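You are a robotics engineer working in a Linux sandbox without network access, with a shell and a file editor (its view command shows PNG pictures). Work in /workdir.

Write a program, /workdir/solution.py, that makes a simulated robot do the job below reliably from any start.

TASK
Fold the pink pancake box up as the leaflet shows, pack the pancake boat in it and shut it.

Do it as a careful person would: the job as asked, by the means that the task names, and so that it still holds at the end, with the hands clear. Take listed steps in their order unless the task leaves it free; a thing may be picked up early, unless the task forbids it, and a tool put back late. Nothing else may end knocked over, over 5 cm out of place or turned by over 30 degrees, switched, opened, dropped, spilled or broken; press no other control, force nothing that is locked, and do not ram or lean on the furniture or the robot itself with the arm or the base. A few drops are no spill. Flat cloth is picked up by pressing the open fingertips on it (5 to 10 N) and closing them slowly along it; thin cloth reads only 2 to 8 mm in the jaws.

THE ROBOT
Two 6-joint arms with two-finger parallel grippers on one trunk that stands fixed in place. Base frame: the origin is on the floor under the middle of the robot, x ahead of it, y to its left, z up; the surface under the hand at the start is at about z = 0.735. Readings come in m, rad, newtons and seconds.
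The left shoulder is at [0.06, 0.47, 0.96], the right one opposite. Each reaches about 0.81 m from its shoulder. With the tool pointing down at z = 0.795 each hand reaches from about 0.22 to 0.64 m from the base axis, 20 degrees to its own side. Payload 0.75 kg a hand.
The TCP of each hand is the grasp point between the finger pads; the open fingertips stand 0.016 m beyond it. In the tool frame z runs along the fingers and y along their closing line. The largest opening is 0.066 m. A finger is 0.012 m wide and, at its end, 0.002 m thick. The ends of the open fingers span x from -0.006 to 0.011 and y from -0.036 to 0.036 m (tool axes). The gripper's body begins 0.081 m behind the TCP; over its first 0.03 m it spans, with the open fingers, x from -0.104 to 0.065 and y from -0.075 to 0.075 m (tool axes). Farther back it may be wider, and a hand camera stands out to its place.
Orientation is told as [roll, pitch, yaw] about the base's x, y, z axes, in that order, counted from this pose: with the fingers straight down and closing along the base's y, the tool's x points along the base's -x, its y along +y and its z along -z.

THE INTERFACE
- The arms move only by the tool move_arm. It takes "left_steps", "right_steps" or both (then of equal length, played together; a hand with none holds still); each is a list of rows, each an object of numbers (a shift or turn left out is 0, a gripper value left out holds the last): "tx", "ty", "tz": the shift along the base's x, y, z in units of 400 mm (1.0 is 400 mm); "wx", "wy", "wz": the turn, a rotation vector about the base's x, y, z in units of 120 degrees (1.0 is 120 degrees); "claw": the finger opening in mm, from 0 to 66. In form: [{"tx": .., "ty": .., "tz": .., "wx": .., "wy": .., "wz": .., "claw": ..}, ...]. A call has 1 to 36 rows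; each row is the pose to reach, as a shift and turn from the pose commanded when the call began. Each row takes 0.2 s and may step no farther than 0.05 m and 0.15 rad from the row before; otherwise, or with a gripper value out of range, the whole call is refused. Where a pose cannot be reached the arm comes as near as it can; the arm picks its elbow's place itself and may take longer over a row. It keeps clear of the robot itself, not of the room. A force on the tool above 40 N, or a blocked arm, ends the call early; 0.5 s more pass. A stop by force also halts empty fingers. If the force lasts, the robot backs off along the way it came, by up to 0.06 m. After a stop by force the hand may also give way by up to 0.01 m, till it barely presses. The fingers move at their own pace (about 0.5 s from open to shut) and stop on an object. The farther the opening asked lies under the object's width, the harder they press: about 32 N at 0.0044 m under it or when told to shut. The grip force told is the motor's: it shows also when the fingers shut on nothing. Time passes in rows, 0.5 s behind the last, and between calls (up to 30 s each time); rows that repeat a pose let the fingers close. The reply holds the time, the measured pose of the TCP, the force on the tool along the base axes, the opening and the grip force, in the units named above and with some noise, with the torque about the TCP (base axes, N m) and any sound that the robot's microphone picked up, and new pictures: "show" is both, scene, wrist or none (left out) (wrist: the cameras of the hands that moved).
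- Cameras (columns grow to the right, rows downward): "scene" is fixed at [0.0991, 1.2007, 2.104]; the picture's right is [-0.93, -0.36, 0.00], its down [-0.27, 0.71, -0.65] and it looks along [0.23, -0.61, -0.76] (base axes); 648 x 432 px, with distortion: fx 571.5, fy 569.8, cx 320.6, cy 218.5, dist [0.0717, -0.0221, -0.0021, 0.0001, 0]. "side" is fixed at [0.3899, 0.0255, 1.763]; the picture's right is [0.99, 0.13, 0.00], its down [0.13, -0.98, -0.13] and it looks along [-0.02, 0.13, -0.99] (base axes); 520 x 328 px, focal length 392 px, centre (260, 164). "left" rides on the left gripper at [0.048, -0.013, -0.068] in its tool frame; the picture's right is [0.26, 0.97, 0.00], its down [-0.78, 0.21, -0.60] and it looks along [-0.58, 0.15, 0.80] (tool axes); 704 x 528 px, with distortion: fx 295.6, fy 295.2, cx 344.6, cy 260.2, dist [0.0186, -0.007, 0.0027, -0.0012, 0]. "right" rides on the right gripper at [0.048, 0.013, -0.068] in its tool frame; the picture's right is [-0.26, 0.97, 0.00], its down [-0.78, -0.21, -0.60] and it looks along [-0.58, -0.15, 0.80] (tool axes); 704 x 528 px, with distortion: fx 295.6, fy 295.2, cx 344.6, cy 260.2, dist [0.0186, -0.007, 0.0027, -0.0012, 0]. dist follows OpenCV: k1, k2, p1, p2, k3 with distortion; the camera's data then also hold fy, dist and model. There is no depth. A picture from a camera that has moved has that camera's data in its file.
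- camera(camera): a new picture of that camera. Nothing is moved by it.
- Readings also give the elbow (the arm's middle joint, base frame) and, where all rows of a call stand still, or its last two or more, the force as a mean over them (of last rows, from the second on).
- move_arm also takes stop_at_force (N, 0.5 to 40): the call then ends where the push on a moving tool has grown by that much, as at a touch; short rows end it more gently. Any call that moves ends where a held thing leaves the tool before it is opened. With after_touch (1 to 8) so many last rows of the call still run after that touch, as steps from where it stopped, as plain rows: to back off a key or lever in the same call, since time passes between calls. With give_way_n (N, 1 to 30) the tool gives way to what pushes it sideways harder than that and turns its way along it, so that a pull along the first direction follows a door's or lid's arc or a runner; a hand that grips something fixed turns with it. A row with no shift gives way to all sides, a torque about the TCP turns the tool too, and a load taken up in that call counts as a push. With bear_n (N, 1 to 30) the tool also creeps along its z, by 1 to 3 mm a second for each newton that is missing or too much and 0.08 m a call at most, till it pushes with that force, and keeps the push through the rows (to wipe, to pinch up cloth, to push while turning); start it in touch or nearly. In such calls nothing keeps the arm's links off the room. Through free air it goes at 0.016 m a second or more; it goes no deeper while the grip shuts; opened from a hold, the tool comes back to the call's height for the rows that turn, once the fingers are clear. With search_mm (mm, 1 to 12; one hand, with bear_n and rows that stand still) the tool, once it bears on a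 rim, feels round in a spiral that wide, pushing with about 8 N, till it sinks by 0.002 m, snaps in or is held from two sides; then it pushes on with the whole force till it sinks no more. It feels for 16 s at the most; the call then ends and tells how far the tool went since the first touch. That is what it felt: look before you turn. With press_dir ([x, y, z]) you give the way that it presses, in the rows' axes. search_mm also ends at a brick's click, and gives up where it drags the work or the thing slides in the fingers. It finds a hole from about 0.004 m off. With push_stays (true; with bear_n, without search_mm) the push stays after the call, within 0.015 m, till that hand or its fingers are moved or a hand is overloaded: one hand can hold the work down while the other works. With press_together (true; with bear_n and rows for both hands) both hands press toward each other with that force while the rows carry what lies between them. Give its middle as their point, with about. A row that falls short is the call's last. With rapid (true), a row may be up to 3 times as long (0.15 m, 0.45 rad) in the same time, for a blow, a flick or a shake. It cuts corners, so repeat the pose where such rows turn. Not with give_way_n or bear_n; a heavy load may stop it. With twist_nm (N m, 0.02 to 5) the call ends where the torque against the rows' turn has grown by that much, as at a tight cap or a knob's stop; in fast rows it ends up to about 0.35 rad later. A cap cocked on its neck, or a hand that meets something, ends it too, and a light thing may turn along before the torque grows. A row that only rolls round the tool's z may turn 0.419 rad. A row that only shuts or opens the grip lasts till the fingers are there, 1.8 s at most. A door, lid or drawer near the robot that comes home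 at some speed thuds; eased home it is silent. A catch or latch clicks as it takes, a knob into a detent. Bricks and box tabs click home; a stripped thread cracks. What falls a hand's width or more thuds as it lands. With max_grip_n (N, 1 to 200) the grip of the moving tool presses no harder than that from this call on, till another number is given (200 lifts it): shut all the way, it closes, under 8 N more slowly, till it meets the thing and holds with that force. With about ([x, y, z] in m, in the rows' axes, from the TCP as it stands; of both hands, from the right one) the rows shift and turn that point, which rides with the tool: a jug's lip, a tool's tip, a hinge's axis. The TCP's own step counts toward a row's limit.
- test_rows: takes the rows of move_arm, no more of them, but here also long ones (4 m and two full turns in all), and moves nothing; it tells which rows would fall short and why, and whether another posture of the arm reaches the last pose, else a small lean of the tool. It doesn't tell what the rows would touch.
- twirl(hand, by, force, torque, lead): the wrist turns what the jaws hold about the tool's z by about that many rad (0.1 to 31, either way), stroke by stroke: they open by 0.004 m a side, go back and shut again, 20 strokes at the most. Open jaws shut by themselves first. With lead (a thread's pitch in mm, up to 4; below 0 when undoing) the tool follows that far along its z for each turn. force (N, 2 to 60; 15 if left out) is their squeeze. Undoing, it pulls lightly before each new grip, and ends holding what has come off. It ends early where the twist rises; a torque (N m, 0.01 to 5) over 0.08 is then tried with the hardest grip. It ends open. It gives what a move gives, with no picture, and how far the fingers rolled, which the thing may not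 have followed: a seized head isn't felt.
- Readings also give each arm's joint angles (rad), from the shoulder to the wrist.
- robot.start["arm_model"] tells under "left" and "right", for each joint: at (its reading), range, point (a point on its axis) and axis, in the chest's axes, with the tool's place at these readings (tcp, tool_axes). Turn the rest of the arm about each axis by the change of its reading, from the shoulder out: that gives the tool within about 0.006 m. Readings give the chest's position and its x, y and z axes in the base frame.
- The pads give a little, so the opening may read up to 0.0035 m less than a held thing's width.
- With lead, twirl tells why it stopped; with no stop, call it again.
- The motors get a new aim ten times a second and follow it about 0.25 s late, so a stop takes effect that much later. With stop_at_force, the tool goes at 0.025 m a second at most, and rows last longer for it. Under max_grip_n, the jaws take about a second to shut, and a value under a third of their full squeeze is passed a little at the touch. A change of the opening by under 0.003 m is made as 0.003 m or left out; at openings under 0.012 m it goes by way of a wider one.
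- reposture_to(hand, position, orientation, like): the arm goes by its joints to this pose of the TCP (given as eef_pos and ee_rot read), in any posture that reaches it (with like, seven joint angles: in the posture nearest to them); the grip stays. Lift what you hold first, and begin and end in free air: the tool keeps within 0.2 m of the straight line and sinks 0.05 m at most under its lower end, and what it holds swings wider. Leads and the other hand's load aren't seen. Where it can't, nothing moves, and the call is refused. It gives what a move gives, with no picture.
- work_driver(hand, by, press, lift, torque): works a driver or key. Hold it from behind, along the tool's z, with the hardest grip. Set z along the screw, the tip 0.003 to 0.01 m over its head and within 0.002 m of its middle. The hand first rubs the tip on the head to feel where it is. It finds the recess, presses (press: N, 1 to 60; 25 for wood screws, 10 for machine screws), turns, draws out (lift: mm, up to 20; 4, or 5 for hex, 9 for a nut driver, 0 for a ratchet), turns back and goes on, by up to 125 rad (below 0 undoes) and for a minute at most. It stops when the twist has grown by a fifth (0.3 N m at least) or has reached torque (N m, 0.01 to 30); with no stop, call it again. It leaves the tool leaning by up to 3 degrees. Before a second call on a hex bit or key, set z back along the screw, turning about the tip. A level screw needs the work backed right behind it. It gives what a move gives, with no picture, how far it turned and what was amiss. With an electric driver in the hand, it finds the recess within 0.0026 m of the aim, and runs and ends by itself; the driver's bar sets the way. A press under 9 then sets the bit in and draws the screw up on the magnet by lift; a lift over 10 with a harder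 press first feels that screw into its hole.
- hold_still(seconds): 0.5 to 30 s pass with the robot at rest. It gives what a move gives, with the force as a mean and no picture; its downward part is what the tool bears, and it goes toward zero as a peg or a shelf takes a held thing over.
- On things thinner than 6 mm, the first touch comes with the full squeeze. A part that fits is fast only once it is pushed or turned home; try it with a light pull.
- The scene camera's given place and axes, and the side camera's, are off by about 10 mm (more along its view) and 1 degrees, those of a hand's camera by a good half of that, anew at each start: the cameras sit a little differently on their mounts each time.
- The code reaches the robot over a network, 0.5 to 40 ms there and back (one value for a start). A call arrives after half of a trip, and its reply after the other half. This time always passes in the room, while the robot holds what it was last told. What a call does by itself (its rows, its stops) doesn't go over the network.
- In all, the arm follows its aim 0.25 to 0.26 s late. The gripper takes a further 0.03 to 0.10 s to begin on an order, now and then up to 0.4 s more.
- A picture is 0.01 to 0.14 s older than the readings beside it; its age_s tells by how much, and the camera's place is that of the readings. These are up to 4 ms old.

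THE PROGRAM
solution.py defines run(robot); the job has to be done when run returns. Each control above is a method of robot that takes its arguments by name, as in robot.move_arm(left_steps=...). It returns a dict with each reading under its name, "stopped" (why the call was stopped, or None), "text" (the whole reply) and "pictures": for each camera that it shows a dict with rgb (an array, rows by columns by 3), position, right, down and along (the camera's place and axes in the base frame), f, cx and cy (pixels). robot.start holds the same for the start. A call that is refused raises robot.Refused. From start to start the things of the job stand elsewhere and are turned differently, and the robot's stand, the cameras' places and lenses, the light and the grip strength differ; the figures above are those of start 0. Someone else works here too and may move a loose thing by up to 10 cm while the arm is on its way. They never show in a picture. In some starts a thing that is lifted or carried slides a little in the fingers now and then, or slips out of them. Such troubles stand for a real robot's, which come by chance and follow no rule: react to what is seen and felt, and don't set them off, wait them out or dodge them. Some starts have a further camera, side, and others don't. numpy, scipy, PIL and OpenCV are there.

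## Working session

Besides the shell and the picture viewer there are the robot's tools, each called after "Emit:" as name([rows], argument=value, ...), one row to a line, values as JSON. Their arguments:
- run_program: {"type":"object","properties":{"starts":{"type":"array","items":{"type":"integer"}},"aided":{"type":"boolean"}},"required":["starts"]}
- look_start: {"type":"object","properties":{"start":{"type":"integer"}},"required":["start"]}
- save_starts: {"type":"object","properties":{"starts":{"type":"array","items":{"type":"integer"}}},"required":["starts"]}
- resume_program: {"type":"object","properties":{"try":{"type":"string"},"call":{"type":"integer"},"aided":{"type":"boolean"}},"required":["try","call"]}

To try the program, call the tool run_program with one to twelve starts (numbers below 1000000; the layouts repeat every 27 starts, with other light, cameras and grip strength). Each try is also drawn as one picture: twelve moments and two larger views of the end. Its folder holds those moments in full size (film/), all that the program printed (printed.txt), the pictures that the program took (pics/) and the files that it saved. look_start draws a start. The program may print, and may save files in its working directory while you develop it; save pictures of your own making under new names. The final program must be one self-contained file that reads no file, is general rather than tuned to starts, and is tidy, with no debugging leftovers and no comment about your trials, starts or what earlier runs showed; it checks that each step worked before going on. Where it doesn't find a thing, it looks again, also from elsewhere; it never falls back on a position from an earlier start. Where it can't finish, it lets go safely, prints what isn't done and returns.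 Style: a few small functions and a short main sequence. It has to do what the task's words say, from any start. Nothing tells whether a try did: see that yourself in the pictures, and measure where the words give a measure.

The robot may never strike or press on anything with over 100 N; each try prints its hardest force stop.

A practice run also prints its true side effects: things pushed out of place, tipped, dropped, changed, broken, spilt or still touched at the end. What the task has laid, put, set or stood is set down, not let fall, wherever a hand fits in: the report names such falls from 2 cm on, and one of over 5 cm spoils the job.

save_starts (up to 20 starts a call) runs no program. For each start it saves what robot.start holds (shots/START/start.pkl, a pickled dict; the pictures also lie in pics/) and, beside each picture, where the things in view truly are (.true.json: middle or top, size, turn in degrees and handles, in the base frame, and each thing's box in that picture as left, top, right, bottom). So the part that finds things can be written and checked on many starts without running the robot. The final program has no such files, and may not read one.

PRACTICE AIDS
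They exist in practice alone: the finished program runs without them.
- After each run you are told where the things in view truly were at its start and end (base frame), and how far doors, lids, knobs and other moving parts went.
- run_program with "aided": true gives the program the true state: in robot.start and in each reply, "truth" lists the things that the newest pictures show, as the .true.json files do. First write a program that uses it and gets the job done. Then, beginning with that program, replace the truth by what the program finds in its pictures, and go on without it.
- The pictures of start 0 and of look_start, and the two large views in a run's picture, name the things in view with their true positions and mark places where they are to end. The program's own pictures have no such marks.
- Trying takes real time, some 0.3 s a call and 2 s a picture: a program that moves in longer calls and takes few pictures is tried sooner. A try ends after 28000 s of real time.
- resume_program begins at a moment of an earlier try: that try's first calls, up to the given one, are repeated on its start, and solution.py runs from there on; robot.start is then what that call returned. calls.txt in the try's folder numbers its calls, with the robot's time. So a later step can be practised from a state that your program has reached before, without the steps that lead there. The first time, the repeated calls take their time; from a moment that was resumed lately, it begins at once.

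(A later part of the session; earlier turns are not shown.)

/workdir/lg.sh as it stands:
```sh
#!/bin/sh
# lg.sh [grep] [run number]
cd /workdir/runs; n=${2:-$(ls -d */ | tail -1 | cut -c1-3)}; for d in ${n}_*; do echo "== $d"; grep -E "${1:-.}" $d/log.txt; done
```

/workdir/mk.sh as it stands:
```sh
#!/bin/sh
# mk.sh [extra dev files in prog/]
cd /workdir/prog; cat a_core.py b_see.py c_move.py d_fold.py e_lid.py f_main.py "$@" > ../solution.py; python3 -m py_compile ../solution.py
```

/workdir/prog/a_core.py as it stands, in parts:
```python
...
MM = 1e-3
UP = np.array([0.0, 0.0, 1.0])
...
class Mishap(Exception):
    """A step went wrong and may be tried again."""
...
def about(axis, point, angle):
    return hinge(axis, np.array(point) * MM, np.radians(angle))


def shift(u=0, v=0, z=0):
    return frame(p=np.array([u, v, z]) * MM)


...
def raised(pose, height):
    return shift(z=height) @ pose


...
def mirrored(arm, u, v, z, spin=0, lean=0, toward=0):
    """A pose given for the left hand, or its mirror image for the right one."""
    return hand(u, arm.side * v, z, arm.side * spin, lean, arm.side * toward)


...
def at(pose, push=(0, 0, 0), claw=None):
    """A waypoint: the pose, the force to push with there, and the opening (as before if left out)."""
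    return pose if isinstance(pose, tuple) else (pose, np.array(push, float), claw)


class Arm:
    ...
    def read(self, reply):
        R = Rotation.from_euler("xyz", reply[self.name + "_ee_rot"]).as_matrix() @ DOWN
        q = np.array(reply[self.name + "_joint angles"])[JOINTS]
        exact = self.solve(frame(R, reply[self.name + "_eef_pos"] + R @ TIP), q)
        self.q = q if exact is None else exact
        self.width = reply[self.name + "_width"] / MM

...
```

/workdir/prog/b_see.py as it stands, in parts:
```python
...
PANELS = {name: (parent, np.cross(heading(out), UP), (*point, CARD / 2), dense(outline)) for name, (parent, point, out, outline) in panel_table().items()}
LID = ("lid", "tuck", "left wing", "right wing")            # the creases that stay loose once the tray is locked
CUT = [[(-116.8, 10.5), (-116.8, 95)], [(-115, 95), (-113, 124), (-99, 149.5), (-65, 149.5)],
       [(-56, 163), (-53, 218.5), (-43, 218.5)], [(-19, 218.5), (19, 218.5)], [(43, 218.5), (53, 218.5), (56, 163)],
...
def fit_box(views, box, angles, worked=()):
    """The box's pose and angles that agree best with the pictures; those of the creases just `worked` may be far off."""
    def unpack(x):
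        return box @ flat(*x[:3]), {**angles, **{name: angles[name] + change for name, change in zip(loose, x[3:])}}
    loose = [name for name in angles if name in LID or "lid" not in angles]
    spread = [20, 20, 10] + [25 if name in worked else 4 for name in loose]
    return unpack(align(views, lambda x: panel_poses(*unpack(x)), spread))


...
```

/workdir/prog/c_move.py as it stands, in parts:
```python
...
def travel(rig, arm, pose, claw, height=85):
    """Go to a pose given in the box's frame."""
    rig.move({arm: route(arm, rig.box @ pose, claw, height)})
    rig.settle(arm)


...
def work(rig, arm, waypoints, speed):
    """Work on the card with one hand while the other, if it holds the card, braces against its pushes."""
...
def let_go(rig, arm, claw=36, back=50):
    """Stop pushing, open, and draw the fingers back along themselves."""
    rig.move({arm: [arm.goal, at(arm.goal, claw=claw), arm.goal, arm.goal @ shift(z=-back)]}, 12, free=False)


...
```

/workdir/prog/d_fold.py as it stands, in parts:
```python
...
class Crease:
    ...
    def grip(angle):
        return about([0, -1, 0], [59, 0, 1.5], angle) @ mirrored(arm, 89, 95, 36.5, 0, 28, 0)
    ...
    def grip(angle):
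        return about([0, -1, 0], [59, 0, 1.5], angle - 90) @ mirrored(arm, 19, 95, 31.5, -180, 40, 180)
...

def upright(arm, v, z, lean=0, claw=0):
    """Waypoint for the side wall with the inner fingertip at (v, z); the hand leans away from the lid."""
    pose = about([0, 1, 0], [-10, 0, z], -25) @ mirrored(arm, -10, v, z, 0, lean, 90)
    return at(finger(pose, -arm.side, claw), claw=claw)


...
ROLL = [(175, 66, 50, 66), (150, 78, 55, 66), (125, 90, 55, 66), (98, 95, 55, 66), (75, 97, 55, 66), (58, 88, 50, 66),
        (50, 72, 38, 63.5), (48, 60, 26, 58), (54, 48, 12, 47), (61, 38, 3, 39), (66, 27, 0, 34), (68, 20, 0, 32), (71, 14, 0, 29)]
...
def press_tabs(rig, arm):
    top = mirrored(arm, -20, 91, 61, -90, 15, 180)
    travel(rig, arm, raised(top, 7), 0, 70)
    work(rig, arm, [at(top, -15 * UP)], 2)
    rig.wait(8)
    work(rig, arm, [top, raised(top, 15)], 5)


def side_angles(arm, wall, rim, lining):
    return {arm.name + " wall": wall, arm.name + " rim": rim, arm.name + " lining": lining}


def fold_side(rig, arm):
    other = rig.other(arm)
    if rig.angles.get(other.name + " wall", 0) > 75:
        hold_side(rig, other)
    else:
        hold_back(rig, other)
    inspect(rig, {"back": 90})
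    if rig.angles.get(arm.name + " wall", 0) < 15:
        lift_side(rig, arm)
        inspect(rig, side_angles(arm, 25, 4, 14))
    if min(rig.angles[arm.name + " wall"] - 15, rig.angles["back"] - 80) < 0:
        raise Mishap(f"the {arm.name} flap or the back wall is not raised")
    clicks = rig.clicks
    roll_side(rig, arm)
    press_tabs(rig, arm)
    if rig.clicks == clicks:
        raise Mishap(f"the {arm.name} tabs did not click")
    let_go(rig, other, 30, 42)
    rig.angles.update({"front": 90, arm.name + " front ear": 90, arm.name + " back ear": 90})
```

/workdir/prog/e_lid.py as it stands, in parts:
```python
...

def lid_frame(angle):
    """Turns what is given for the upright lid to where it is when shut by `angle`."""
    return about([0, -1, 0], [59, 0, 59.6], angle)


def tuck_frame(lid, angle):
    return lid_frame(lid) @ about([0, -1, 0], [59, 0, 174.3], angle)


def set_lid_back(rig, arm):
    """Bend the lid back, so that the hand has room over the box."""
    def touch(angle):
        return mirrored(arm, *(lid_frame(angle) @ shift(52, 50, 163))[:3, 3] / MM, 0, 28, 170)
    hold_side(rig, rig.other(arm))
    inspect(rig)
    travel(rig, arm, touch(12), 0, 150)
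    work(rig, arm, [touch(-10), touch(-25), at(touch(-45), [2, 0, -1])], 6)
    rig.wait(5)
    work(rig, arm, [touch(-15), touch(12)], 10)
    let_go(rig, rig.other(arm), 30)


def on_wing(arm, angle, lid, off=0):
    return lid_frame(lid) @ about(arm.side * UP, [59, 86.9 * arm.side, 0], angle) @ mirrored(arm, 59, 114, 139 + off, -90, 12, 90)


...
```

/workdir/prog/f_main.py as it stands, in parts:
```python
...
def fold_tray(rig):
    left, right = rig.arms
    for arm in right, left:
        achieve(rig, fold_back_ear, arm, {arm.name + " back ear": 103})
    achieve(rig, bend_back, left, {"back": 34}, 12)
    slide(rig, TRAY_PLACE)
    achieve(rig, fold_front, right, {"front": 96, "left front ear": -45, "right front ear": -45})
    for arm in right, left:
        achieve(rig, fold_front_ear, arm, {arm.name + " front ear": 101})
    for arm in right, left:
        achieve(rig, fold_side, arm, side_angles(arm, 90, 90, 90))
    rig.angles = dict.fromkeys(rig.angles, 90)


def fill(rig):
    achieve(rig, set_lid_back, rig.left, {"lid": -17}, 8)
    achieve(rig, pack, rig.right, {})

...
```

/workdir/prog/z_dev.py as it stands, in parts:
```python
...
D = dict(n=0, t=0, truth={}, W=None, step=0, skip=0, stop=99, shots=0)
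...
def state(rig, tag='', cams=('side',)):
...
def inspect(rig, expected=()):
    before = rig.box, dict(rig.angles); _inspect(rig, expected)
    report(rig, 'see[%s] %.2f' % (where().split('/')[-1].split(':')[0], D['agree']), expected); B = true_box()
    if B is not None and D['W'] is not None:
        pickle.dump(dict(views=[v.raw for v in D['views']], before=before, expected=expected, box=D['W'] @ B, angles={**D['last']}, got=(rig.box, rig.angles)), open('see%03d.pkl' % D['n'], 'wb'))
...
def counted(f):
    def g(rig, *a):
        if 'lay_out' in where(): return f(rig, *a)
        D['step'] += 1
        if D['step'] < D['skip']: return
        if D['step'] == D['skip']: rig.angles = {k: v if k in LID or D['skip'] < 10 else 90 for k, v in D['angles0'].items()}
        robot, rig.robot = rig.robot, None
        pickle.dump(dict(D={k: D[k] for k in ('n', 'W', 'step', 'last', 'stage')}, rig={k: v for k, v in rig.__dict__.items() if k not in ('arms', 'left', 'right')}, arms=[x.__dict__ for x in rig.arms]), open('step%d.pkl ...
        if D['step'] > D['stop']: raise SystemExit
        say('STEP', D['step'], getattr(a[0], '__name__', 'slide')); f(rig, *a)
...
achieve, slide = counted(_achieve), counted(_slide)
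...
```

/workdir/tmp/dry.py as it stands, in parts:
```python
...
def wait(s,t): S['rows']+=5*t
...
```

```bash
cd /workdir && python3 - <<'E'
s=open('prog/d_fold.py').read()
s=s.replace("pose = about([0, 1, 0], [-10, 0, z], -25) @ mirrored(arm, -10, v, z, 0, lean, 90)","pose = about([0, 1, 0], [-14, 0, z], -12) @ mirrored(arm, -14, v, z, 0, lean, 90)")
s=s.replace("work(rig, arm, [top, raised(top, 15)], 5)","work(rig, arm, [top, raised(top, 20), shift(0, 50 * arm.side, 30) @ top], 10)")
s=s.replace('''def upright(arm''','''def lid_frame(angle):
    """Turns what is given for the upright lid to where it is when shut by `angle`."""
    return about([0, -1, 0], [59, 0, 59.6], angle)


def set_lid_back(rig, arm):
    """Bend the lid back, so that a hand has room over the box."""
    def touch(angle):
        return mirrored(arm, *(lid_frame(angle) @ shift(52, 50, 163))[:3, 3] / MM, 0, 28, 170)
    travel(rig, arm, touch(12), 0, 150)
    work(rig, arm, [touch(-10), touch(-25), at(touch(-45), [2, 0, -1])], 6)
    rig.wait(5)
    work(rig, arm, [touch(-15), touch(12)], 10)


def upright(arm''')
s=s.replace('''    inspect(rig, {"back": 90})
''','''    inspect(rig, {"back": 90})
    if rig.angles.get("lid", 0) > -10:
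        set_lid_back(rig, arm)
        inspect(rig, {"lid": -17})
''')
s=s.replace('''    if min(rig.angles[arm.name + " wall"] - 15, rig.angles["back"] - 80) < 0:
        raise Mishap(f"the {arm.name} flap or the back wall is not raised")''','''    if rig.angles[arm.name + " wall"] < 15 or rig.angles["back"] < 80 or rig.angles["lid"] > -10:
        raise Mishap(f"the {arm.name} flap, the back wall or the lid is not ready")''')
s=s.replace('''    rig.angles.update({"front": 90, arm.name + " front ear": 90, arm.name + " back ear": 90})
''','''    rig.angles.update(dict.fromkeys(("front", "back", arm.name + " front ear", arm.name + " back ear"), LOCKED))
''')
open('prog/d_fold.py','w').write(s)
s=open('prog/e_lid.py').read()
a=s.index("def lid_frame"); b=s.index("def tuck_frame"); s=s[:a]+s[b:]
a=s.index("def set_lid_back"); b=s.index("def on_wing"); s=s[:a]+s[b:]
open('prog/e_lid.py','w').write(s)
s=open('prog/b_see.py').read()
s=s.replace('''LID = ("lid", "tuck", "left wing", "right wing")            # the creases that stay loose once the tray is locked
''','''LOCKED = 90                                                 # a crease at exactly this angle is held by the tabs
''')
s=s.replace('''[name for name in angles if name in LID or "lid" not in angles]''','''[name for name in angles if name in worked or angles[name] != LOCKED]''')
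open('prog/b_see.py','w').write(s)
s=open('prog/f_main.py').read()
s=s.replace('''        achieve(rig, fold_side, arm, side_angles(arm, 90, 90, 90))
    rig.angles = dict.fromkeys(rig.angles, 90)


def fill(rig):
    achieve(rig, set_lid_back, rig.left, {"lid": -17}, 8)
''','''        locked = side_angles(arm, LOCKED, LOCKED, LOCKED)
        achieve(rig, fold_side, arm, locked)
        rig.angles.update(locked)


def fill(rig):
''')
open('prog/f_main.py','w').write(s)
s=open('prog/z_dev.py').read()
s=s.replace("{k: v if k in LID or D['skip'] < 10 else 90 for k, v in D['angles0'].items()}","dict(D['angles0'])")
open('prog/z_dev.py','w').write(s)
E
BOX=16 HANDS=22 python3 tmp/dry.py 10 | tr ';' '\n'
```

```text
The boat is packed and the box is shut.
10 839s fold_back_ear/hold r box 3 knuckle@[ 65 -84  54]
 fold_back_ear/prise r box 3 knuckle@[ 65 -84  54]
 fold_back_ear/overfold r box 3 knuckle@[ 65 -84  54]
 fold_back_ear/leave r box 3 knuckle@[ 65 -84  54]
 fold_tray/bend_back l stand -3 
 slide/drag r box 2 knuckle@[ 62 -84  68]
 fold_tray/fold_front l box 13 rail@[178  86  80]
 fold_front/hold l box 6 rail@[62 84 68]
 fold_front/overfold l box 6 rail@[62 84 68]
 fold_front/leave l box 6 rail@[62 84 68]
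 fold_front_ear/pinch l box 13 knuckle@[-54  95  59]
 pinch/grip l box 13 knuckle@[-54  95  59]
 fold_tray/fold_front_ear l box 13 knuckle@[-54  95  59]
 fold_tray/fold_front_ear l q5 14 
 fold_tray/fold_front_ear hands 8 Lhousing/Rhousing@[-103   -6  170]
 fold_front_ear/let_go l box 13 knuckle@[-68  94  58]
 fold_front_ear/let_go l q5 14 
 fold_front_ear/pinch r box 13 knuckle@[-38 -90  58]
 pinch/grip r box 13 knuckle@[-38 -90  58]
 fold_tray/fold_front_ear r box 13 knuckle@[-68 -94  58]
 fold_front_ear/let_go r box 13 knuckle@[-68 -94  58]
 fold_side/hold_back l box 1 knuckle@[-38  90  58]
 fold_side/set_lid_back l box 1 knuckle@[-38  90  58]
 fold_side/set_lid_back r box -17 knuckle@[ 60 -35 226]
 lift_side/prise l box 1 knuckle@[-38  90  58]
 fold_side/lift_side l box 1 knuckle@[-38  90  58]
 fold_side/roll_side r box -4 knuckle@[ -17 -199   66]
 roll_side/grip r box 2 knuckle@[-38 -90  58]
 roll_side/let_go r box 2 knuckle@[-38 -90  58]
 fold_side/let_go l box 1 knuckle@[-38  90  58]
 hold_side/pinch r box 14 knuckle@[-46 -98  61]
 fold_side/hold_side r box 14 knuckle@[-46 -98  61]
 lift_side/prise r box 14 knuckle@[-46 -98  61]
 fold_side/lift_side r box 14 knuckle@[-46 -98  61]
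 fold_side/roll_side l box -4 knuckle@[-17 199  66]
 roll_side/grip l box 4 knuckle@[-39  92  56]
 roll_side/let_go l box 4 knuckle@[-39  92  56]
 fold_side/press_tabs hands 16 Lhousing/Rrail@[-51 -20 144]
 fold_side/let_go r box 14 knuckle@[-46 -98  61]
 swing_wings/both hands 22 Lrail/Rrail@[ -4 -10 258]
 tuck_wings/release hands 22 Lrail/Rrail@[-133  -10  121]
 close/tuck_wings r box 14 housing@[109 -23 218]
 shut/lower_lid l box -16 knuckle@[-81  23 119]
 shut/lower_lid l stand 2 
 shut/lower_lid l q5 14 
 lower_lid/leave l box -14 knuckle@[-81  23 119]
```

```bash
cd /workdir
cat > prog/x.py <<'E'
RESUME, STOP = ('058_start13', 8), 9
def st(rig, arm, tag): state(rig, tag + ' g%.0f' % D['reply'][arm.name + '_gripper_force'], ('scene', arm.name))
def roll_side(rig, arm):
    travel(rig, arm, upright(arm, 215, 66, 50, 66)[0], 66)
    work(rig, arm, [upright(arm, *step) for step in ROLL[:9]], 5); st(rig, arm, 'r9')
    work(rig, arm, [upright(arm, *step) for step in ROLL[9:]], 5); st(rig, arm, 'r13')
    work(rig, arm, [upright(arm, 82, 14, 0, 18), upright(arm, 88, 14, 0, 12)], 3)
    rig.grip(arm, 0)
    work(rig, arm, [upright(arm, 94, 14)], 2); st(rig, arm, 'shut')
    rig.grip(arm, 0, max_grip_n=7); st(rig, arm, 'light')
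    work(rig, arm, [at(upright(arm, 94, 10)[0], -10 * UP)], 2)
    rig.wait(1); st(rig, arm, 'push')
    rig.grip(arm, 14, max_grip_n=200)
    let_go(rig, arm, 24, 58); st(rig, arm, 'off')
def press_tabs(rig, arm):
    top = mirrored(arm, -20, 91, 61, -90, 15, 180)
    travel(rig, arm, raised(top, 7), 0, 70)
    work(rig, arm, [at(top, -15 * UP)], 2); st(rig, arm, 'press')
    rig.wait(8); st(rig, arm, 'pressed')
    work(rig, arm, [top, raised(top, 20), shift(0, 50 * arm.side, 30) @ top], 10); st(rig, arm, 'up')
E
./mk.sh z_dev.py x.py
```

```text
(no output)
```

Emit:
resume_program(try="058_start13", call=234, aided=true)

```text
start 13: the program ran to its end; ended at 1070 s after 281 calls; force stops 1, the hardest at 44 N; side effects: none; picture: runs/063_start13/film.png
truly, at the start (base frame, m): pink pancake box middle [0.339, 0.23, 0.736], turned -124.0 degrees; pancake boat middle [0.494, -0.076, 0.753], turned -178.0 degrees; pink pancake box inside top [0.342, 0.228, 0.738], turned -124.0 degrees; pink pancake box left inner wall middle [0.446, 0.389, 0.736], turned to 0.0 degrees (shut 90.0, open 0.0); pink pancake box left wall top middle [0.428, 0.363, 0.736], turned to 0.0 degrees (shut 90.0, open 0.0); pink pancake box left outer wall middle [0.41, 0.336, 0.736], turned to -0.0 degrees (shut 90.0, open 0.0); pink pancake box right inner wall middle [0.231, 0.072, 0.736], turned to 0.0 degrees (shut 90.0, open 0.0); pink pancake box right back ear middle [0.343, 0.082, 0.736], turned to 0.0 degrees (shut 90.0, open 0.0); pink pancake box left front ear middle [0.335, 0.379, 0.736], turned to -0.0 degrees (shut 90.0, open 0.0); pink pancake box right wall top middle [0.249, 0.098, 0.736], turned to 0.0 degrees (shut 90.0, open 0.0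); pink pancake box left back ear middle [0.478, 0.282, 0.736], turned to 0.0 degrees (shut 90.0, open 0.0); pink pancake box right outer wall middle [0.267, 0.125, 0.736], turned to -0.0 degrees (shut 90.0, open 0.0); pink pancake box right lid wing middle [0.424, 0.042, 0.736], turned to 0.0 degrees (shut 90.0, open 0.0); pink pancake box front wall middle [0.266, 0.28, 0.736], turned to 0.0 degrees (shut 90.0, open 0.0); pink pancake box right front ear middle [0.199, 0.179, 0.736], turned to -0.0 degrees (shut 90.0, open 0.0); pink pancake box left lid wing middle [0.545, 0.222, 0.736], turned to 0.0 degrees (shut 90.0, open 0.0)
truly, at the end (base frame, m): pink pancake box middle [0.368, 0.03, 0.736], turned -91.0 degrees; pancake boat middle [0.478, -0.261, 0.753], turned -90.0 degrees; pink pancake box inside top [0.372, 0.03, 0.738], turned -91.0 degrees; pink pancake box right lid wing middle [0.448, -0.08, 0.849], turned to -1.2 degrees (shut 90.0, open 0.0); pink pancake box left lid wing middle [0.45, 0.137, 0.849], turned to 0.1 degrees (shut 90.0, open 0.0); pink pancake box left inner wall middle [0.37, 0.142, 0.798], turned to 74.6 degrees (shut 90.0, open 0.0); pink pancake box left wall top middle [0.37, 0.168, 0.783], turned to 34.2 degrees (shut 90.0, open 0.0); pink pancake box right wall top middle [0.367, -0.065, 0.795], turned to 86.6 degrees (shut 90.0, open 0.0); pink pancake box right outer wall middle [0.367, -0.069, 0.766], turned to 89.5 degrees (shut 90.0, open 0.0); pink pancake box right front ear middle [0.334, -0.065, 0.764], turned to 89.6 degrees (shut 90.0, open 0.0); pink pancake box right inner wall middle [0.367, -0.061, 0.766], turned to 92.6 degrees (shut 90.0, open 0.0); pink pancake box left outer wall middle [0.37, 0.148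, 0.758], turned to 47.9 degrees (shut 90.0, open 0.0); pink pancake box left front ear middle [0.337, 0.121, 0.764], turned to 99.8 degrees (shut 90.0, open 0.0); pink pancake box right back ear middle [0.4, -0.066, 0.765], turned to 89.6 degrees (shut 90.0, open 0.0); pink pancake box left back ear middle [0.404, 0.119, 0.765], turned to 102.7 degrees (shut 90.0, open 0.0); pink pancake box tuck flap middle [0.478, 0.028, 0.926], turned to -0.0 degrees (shut 90.0, open 0.0)
truly, parts that move: pink pancake box left inner wall turns from 90 (shut) to 0 (open) degrees: 0 at the start, 0 to 138.1 on the way, 74.6 at the end; pink pancake box left wall top turns from 90 (shut) to 0 (open) degrees: 0 at the start, 0 to 60.7 on the way, 34.2 at the end; pink pancake box left outer wall turns from 90 (shut) to 0 (open) degrees: -0 at the start, -0.1 to 90.6 on the way, 47.9 at the end; pink pancake box right inner wall turns from 90 (shut) to 0 (open) degrees: 0 at the start, 0 to 110.8 on the way, 92.6 at the end; pink pancake box right back ear turns from 90 (shut) to 0 (open) degrees: 0 at the start, 0 to 102.5 on the way, 89.6 at the end; pink pancake box left front ear turns from 90 (shut) to 0 (open) degrees: -0 at the start, -0 to 105.7 on the way, 99.8 at the end; pink pancake box right wall top turns from 90 (shut) to 0 (open) degrees: 0 at the start, -4.8 to 98.3 on the way, 86.6 at the end; pink pancake box left back ear turns from 90 (shut) to 0 (open) degrees: 0 at the start, 0 to 106.1 on the way, 102.7 at the end
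Letting go: stopped in row 10 (right hand): the force on the tool passed its limit at 44 N (the readings are from after the stop); the commanded pose is now the measured one
Letting go: the left tabs did not click
Letting go: the left tabs did not click
Letting go: the left tabs did not click
Letting go: fold side failed three times
```

```bash
cd /workdir && ./lg.sh
```

```text
== 063_start13
#234 0s STEP 8 fold_side
#244 556s see[fold_side] 0.97 box 372,29,0.3 err 1.9,-0.3,-0.8 b=90(89)
#253 584s see[fold_side] 0.96 box 368,30,1.1 err -1.8,-0.9,0.5 lid=-18(-22)
#264 625s see[fold_side] 0.95 box 364,30,0.4 err -3.3,-1.4,1.0 RW=26 RR=1(1) RI=10(14)
#270 643s r9 g1 moved -2,3,-3.3 t0 LbE=94 RW=78 RfE=100 RI=15 RbE=102 LfE=105 b=90 |l [27 94 33] e[-1 1 1] F[1 -2 22] w1.8 |r [-10 -80 41] e[3 -3 -2] F[-4 -7 2] w47.0
#271 646s STOPPED achieve:1201/fold_side:983/roll_side:1391 stopped in row 10 (right hand): the force on the tool passed its limit at 44 N (the readings are from after the stop); the commanded pose is now the measured one
#273 648s RECOVER stopped in row 10 (right hand): the force on the tool passed its limit at 44 N (the readings are from after the stop); the commanded pose is now the measured one
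#282 667s see[achieve] 0.97 box 358,48,-6.3 err 0.3,-0.4,0.1 RW=52(48) RR=-6(1) RI=10(14)
#291 688s see[fold_side] 0.95 box 372,27,0.9 err -1.5,-0.7,0.3 b=88(89)
#297 706s r9 g0 moved -1,2,-0.9 t0 RR=78 RI=34 LbE=91 RW=88 LfE=102 f=89 |l [21 95 32] e[0 -1 1] F[4 -4 25] w1.8 |r [-9 -76 45] e[4 1 2] F[-3 -5 2] w47.6
#300 709s r13 g0 moved -1,2,-0.9 t0 RI=59 RfE=92 RR=98 RbE=92 |l [21 95 32] e[0 -1 1] F[3 -4 25] w1.8 |r [-14 -84 14] e[0 1 0] F[1 3 4] w30.0
#305 713s shut g20 moved -1,3,-0.9 t0 RI=111 RfE=90 RR=69 RbE=90 |l [21 95 32] e[0 0 0] F[3 -4 24] w1.8 |r [-14 -92 16] e[0 2 2] F[-2 -3 6] w8.4
#308 714s light g20 moved -1,3,-0.9 t0 |l [21 95 32] e[0 0 0] F[4 -3 25] w1.8 |r [-14 -92 16] e[0 2 2] F[-1 0 7] w8.4
#312 717s push g20 moved -1,3,-0.9 t0 RI=107 RR=73 |l [21 96 32] e[0 0 0] F[4 -3 24] w1.8 |r [-14 -92 15] e[0 2 5] F[-3 -3 23] w8.4
#316 722s off g0 moved -1,3,-0.9 t0 RR=78 RI=101 |l [20 96 32] e[0 0 0] F[1 -3 26] w1.8 |r [-27 -94 65] e[-1 0 -1] F[5 6 -4] w24.4
#319 729s SOUND heard: click, click
#321 729s press g26 moved -1,3,-0.9 t0 RR=90 RI=90 |l [21 96 32] e[0 0 0] F[5 -4 21] w1.8 |r [-22 -93 61] e[-2 -2 0] F[-1 0 27] w0.0
#324 737s pressed g26 moved -1,3,-0.9 t0 |l [21 96 32] e[0 0 0] F[2 -2 24] w1.8 |r [-22 -93 61] e[-2 -2 0] F[-1 -1 25] w0.0
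#327 741s up g26 moved -1,3,-0.9 t0 |l [20 96 32] e[0 0 0] F[2 -2 24] w1.8 |r [-21 -141 90] e[-1 0 -1] F[5 8 -2] w0.0
#331 751s see[achieve] 0.97 box 370,30,-0.5 err -0.6,0.1,-0.4 RfE=90(90) RbE=90(90) RW=90(90) RR=90(89) RI=90(90)
#331 751s STEP 9 fold_side
#337 764s see[fold_side] 0.98 box 367,31,-0.5 err -1.3,1.2,-0.5 b=88(90)
#347 804s see[fold_side] 0.98 box 367,28,-1.1 err -1.5,0.9,-0.5 LW=29 LR=-3(4) LI=12(9)
#355 824s r9 g0 moved 2,-1,-0.0 t0 LI=100 LR=16 LW=90 |l [-11 77 45] e[2 0 1] F[-3 4 3] w44.8 |r [-11 -96 24] e[-1 -3 -1] F[1 1 11] w8.4
#358 827s r13 g2 moved 2,-1,-0.0 t0 LI=138 LfE=90 |l [-13 84 17] e[1 -2 3] F[1 -1 6] w29.2 |r [-11 -96 24] e[-1 -3 -1] F[1 2 11] w8.4
#363 831s shut g30 moved 3,-2,-0.0 t0 LI=122 LR=57 |l [-12 93 16] e[2 -1 2] F[-1 3 6] w8.0 |r [-11 -97 24] e[-1 -4 -1] F[1 0 11] w8.4
#366 832s light g9 moved 3,-2,-0.0 t0 |l [-12 93 15] e[2 -1 1] F[-1 3 7] w8.6 |r [-11 -97 24] e[-1 -4 -1] F[1 1 11] w8.4
#370 835s push g6 moved 2,-1,-0.0 t0 LI=119 LR=60 |l [-15 93 7] e[-1 -1 -3] F[3 -3 9] w9.0 |r [-11 -96 24] e[-1 -3 -1] F[1 0 10] w8.4
#374 840s off g0 moved 2,-1,-0.0 t0 LR=34 LI=75 LW=79 |l [-26 95 65] e[0 1 -1] F[5 -7 -3] w24.4 |r [-11 -96 24] e[-1 -3 -1] F[0 -1 11] w8.4
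#378 847s press g24 moved 1,-1,-0.0 t0 LI=89 LW=48 |l [-22 91 61] e[-2 0 0] F[-1 -1 26] w0.0 |r [-11 -96 24] e[-1 -3 -1] F[1 1 8] w8.4
#381 855s pressed g24 moved 2,-1,-0.0 t0 LfE=103 LbE=104 |l [-21 90 61] e[-1 -1 0] F[1 0 23] w0.0 |r [-11 -96 24] e[-1 -3 -1] F[0 0 11] w8.4
#384 859s up g24 moved 2,-1,-0.0 t0 LI=75 LfE=100 |l [-19 140 91] e[1 -1 0] F[4 -6 -4] w0.0 |r [-11 -96 24] e[-1 -3 -1] F[0 0 11] w8.4
#384 859s RECOVER the left tabs did not click
#393 876s see[achieve] 0.97 box 368,27,-1.0 err -1.3,-0.1,0.1 LbE=95(103) LW=50(49) LR=47(33) LI=58(75)
#401 891s see[fold_side] 0.98 box 367,27,-1.6 err -1.2,1.3,-0.4 b=88(89) LR=47(33) LI=57(74)
#409 911s r9 g1 moved 1,-1,0.4 t0 LI=85 LR=36 LW=85 |l [-11 78 43] e[2 1 0] F[-3 5 2] w46.0 |r [-13 -97 24] e[0 -1 -1] F[2 1 7] w8.4
#412 914s r13 g0 moved 1,-1,0.4 t0 LI=114 LW=89 LfE=92 LR=46 LbE=91 |l [-15 85 13] e[-1 -1 -1] F[-1 0 4] w29.2 |r [-13 -97 24] e[0 -1 -1] F[0 1 6] w8.4
#413 916s STOPPED achieve:1201/fold_side:983/roll_side:1392 stopped in row 3 (left hand): the held thing left the tool; the commanded pose is now the measured one
#420 920s shut g26 moved 0,-1,0.4 t0 LI=121 LR=58 |l [-15 94 12] e[-1 0 -2] F[2 -6 2] w8.2 |r [-14 -96 24] e[-2 -1 -1] F[-2 -4 6] w8.4
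#423 921s light g9 moved 0,-1,0.4 t0 |l [-15 94 13] e[-1 0 -1] F[4 -7 0] w8.6 |r [-14 -96 24] e[-2 -1 -1] F[-2 -4 7] w8.4
#427 925s push g6 moved -1,-0,0.4 t0 LI=119 LR=61 |l [-17 94 6] e[-3 0 -4] F[0 -2 10] w9.0 |r [-15 -96 24] e[-2 0 -1] F[-3 -4 6] w8.4
#431 930s off g0 moved -1,-0,1.0 t0 LR=35 LI=78 LfE=89 LW=81 |l [-26 95 64] e[0 1 -3] F[4 -6 -4] w23.6 |r [-15 -95 24] e[-3 0 -1] F[-2 -2 8] w8.4
#438 939s press g26 moved -1,-0,1.0 t0 LI=89 LfE=92 LR=33 LW=50 |l [-21 92 61] e[-1 1 0] F[-2 0 29] w0.0 |r [-14 -95 24] e[-2 0 -1] F[1 -1 5] w8.4
#441 947s pressed g26 moved -1,-0,1.0 t0 LfE=106 LbE=106 |l [-21 90 61] e[-1 -1 0] F[-1 2 22] w0.0 |r [-15 -95 24] e[-2 0 -1] F[0 0 7] w8.4
#444 951s up g26 moved -1,-0,1.0 t0 LI=75 LfE=100 LbE=103 |l [-20 139 90] e[0 -2 -1] F[6 -6 -3] w0.0 |r [-15 -95 24] e[-2 0 -1] F[-1 -1 7] w8.4
#444 951s RECOVER the left tabs did not click
#453 968s see[achieve] 0.95 box 366,27,-1.1 err -1.0,0.7,0.1 LW=52(50) LR=44(33) LI=60(75)
#459 981s see[fold_side] 0.98 box 366,29,-1.5 err -1.0,1.2,-0.4 b=88(89) LR=43(33) LI=59(74)
#467 1002s r9 g0 moved 1,-1,0.4 t0 LI=85 RI=93 LR=37 RR=88 LW=86 |l [-12 78 42] e[1 2 -1] F[-2 5 2] w45.8 |r [-13 -96 24] e[0 1 -1] F[-1 -2 20] w8.4
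#470 1005s r13 g0 moved 1,-1,0.4 t0 LI=113 LfE=92 LW=89 LR=46 LbE=91 |l [-15 85 13] e[-1 -1 -1] F[-1 1 4] w29.0 |r [-13 -96 24] e[0 1 -1] F[0 -2 22] w8.4
#471 1007s STOPPED achieve:1201/fold_side:983/roll_side:1392 stopped in row 4 (left hand): the held thing left the tool; the commanded pose is now the measured one
#478 1011s shut g32 moved 1,-0,0.4 t0 LI=122 LR=58 |l [-14 94 13] e[0 0 -1] F[5 -7 -6] w8.0 |r [-13 -95 24] e[0 1 -1] F[-1 -3 19] w8.4
#481 1013s light g9 moved 1,-0,0.4 t0 |l [-14 94 13] e[0 0 -1] F[2 -3 -5] w8.6 |r [-13 -95 24] e[0 1 -1] F[-2 -2 20] w8.4
#485 1016s push g6 moved 1,-0,0.4 t0 LI=119 LR=61 |l [-15 94 5] e[-1 0 -5] F[2 -2 10] w9.0 |r [-13 -95 24] e[0 1 -1] F[-2 -2 20] w8.4
#489 1022s off g0 moved 1,-0,0.9 t0 LR=35 LI=77 LfE=89 LW=80 |l [-26 95 65] e[0 1 -2] F[5 -4 -4] w24.4 |r [-13 -95 24] e[0 1 -1] F[-2 -1 21] w8.4
#494 1029s press g26 moved 1,-0,0.4 t0 LI=86 LW=47 |l [-22 94 61] e[-2 3 0] F[-2 1 24] w0.0 |r [-13 -95 24] e[1 1 -1] F[1 1 19] w8.4
#497 1037s pressed g25 moved 1,-0,0.4 t0 LfE=101 LbE=102 |l [-21 94 61] e[-1 3 0] F[-3 3 23] w0.0 |r [-13 -95 24] e[1 1 -1] F[0 -1 20] w8.4
#500 1041s up g26 moved 1,-0,0.4 t0 LI=75 |l [-19 142 91] e[1 1 0] F[4 -6 -3] w0.0 |r [-13 -95 24] e[0 1 -1] F[-1 -1 20] w8.4
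#500 1041s RECOVER the left tabs did not click
#509 1058s see[achieve] 0.95 box 367,29,-1.1 err -0.7,0.3,0.0 LbE=95(103) LW=49(48) LR=54(34) LI=51(75)
#509 1058s FAILED fold side failed three times
#509 1058s RECOVER fold side failed three times
```

```bash
cd /workdir
python3 - <<'E'
s=open('prog/d_fold.py').read()
a=s.index("ROLL = "); b=s.index("def press_tabs")
s=s[:a]+'''ROLL = [(228, 32, 45, 20), (185, 38, 48, 26), (164, 55, 52, 48), (146, 70, 55, 64), (124, 82, 55, 66), (100, 86, 55, 66), (80, 85, 55, 66), (65, 77, 50, 66),
        (58, 65, 38, 59), (56, 55, 26, 51), (57, 46, 12, 44), (61, 38, 3, 39), (66, 27, 0, 34), (68, 20, 0, 32), (71, 14, 0, 29)]


def roll_side(rig, arm):
    """Stand the outer wall up, roll the inner wall down over the ears and squeeze it lightly, so that its tabs find the slots."""
    way = [upright(arm, *step) for step in ROLL]
    travel(rig, arm, way[0][0], way[0][2])
    work(rig, arm, way, 5)
    work(rig, arm, [upright(arm, 82, 14, 0, 18), upright(arm, 89, 14, 0, 13)], 3)
    rig.grip(arm, 0, max_grip_n=10)
    work(rig, arm, [upright(arm, 95.5, 14), at(upright(arm, 95.5, 11)[0], -8 * UP)], 1.5)
    rig.wait(1)
    rig.grip(arm, 14, max_grip_n=200)
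    let_go(rig, arm, 24, 62)


'''+s[b:]
s=s.replace('''    roll_side(rig, arm)
    press_tabs(rig, arm)
''','''    roll_side(rig, arm)
    inspect(rig, side_angles(arm, 90, 90, 90))
    if rig.angles[arm.name + " wall"] > 75:
        press_tabs(rig, arm)
''')
open('prog/d_fold.py','w').write(s)
E
cat > prog/x.py <<'E'
def st(rig, arm, tag): state(rig, tag + ' g%.0f' % D['reply'][arm.name + '_gripper_force'], (arm.name,))
def roll_side(rig, arm):
    way = [upright(arm, *step) for step in ROLL]
    travel(rig, arm, way[0][0], way[0][2])
    work(rig, arm, way[:11], 5); st(rig, arm, 'r9')
    work(rig, arm, way[11:], 5)
    work(rig, arm, [upright(arm, 82, 14, 0, 18), upright(arm, 89, 14, 0, 13)], 3)
    rig.grip(arm, 0, max_grip_n=10); st(rig, arm, 'shut')
    work(rig, arm, [upright(arm, 95.5, 14), at(upright(arm, 95.5, 11)[0], -8 * UP)], 1.5)
    rig.wait(1); st(rig, arm, 'push')
    rig.grip(arm, 14, max_grip_n=200)
    let_go(rig, arm, 24, 62)
E
./mk.sh z_dev.py x.py; BOX=3 python3 tmp/dry.py 10 | tr ';' '\n'; cat tmp/sm.py; nproc
```

```text
The boat is packed and the box is shut.
10 845s fold_tray/bend_back l stand -3 
 slide/drag r box 2 knuckle@[ 62 -84  68]
 fold_tray/fold_front_ear l q5 14 
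 fold_tray/fold_front_ear hands 8 Lhousing/Rhousing@[-103   -6  170]
 fold_front_ear/let_go l q5 14 
 fold_side/hold_back l box 1 knuckle@[-38  90  58]
 fold_side/set_lid_back l box 1 knuckle@[-38  90  58]
 fold_side/set_lid_back r box -17 knuckle@[ 60 -35 226]
 lift_side/prise l box 1 knuckle@[-38  90  58]
 fold_side/lift_side l box 1 knuckle@[-38  90  58]
 fold_side/roll_side r box -10 knuckle@[ -17 -199   66]
 fold_side/roll_side r q5 16 
 fold_side/let_go l box 1 knuckle@[-38  90  58]
 fold_side/roll_side l box -10 knuckle@[-17 199  66]
 fold_side/roll_side l q5 16 
 shut/lower_lid l box -16 knuckle@[-81  23 119]
 shut/lower_lid l stand 2 
 shut/lower_lid l q5 14 
 lower_lid/leave l box -14 knuckle@[-81  23 119]
import sys,re
out=[]
for l in open(sys.argv[1]+'/log.txt'):
    m=re.match(r'#(\d+) (\d+)s (.*)',l)
    if not m: continue
    n,t,s=m.groups()
    if s.startswith('STEP'): out.append('|%s#%s'%(s.split()[1],n))
    elif s.startswith('see['):
        who=s[4:s.index(']')]; e=re.search(r'err (\S+)',s); ag=float(s.split()[1])
        bad=e and max(abs(float(x))/k for x,k in zip(e[1].split(','),(3,3,1.5)))>1
        if who=='slide': out.append('s')
        if who=='achieve': out.append(' '.join(re.findall(r'\w+=\S+',s)[:3]))
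        if bad or ag<.85 or 'TILT' in s: out.append('[%s ag%.2f err %s%s]'%(n,ag,e and e[1],' TILT'*('TILT' in s)))
    elif s.startswith(('RECOVER','FAILED','STOPPED','CRASH','REACH','DONE')):
        if 'held thing left' in s and 'roll_side' in s and s.startswith('STOPPED'): out.append('(sprang)')
        else: out.append('<<#%s %ss %s>>'%(n,t,re.sub(r'achieve:\d+/','',s)[:170]))
    elif s.startswith('cal'): out.append('cal%d'%min(map(int,re.findall(r'\d+',s[:s.index('box')]))))
    elif s.startswith('boat None'): out.append('boat?')
    elif s.startswith('boat width'): out.append('w'+s.split()[-1])
print(sys.argv[1],' '.join(out))
2
```

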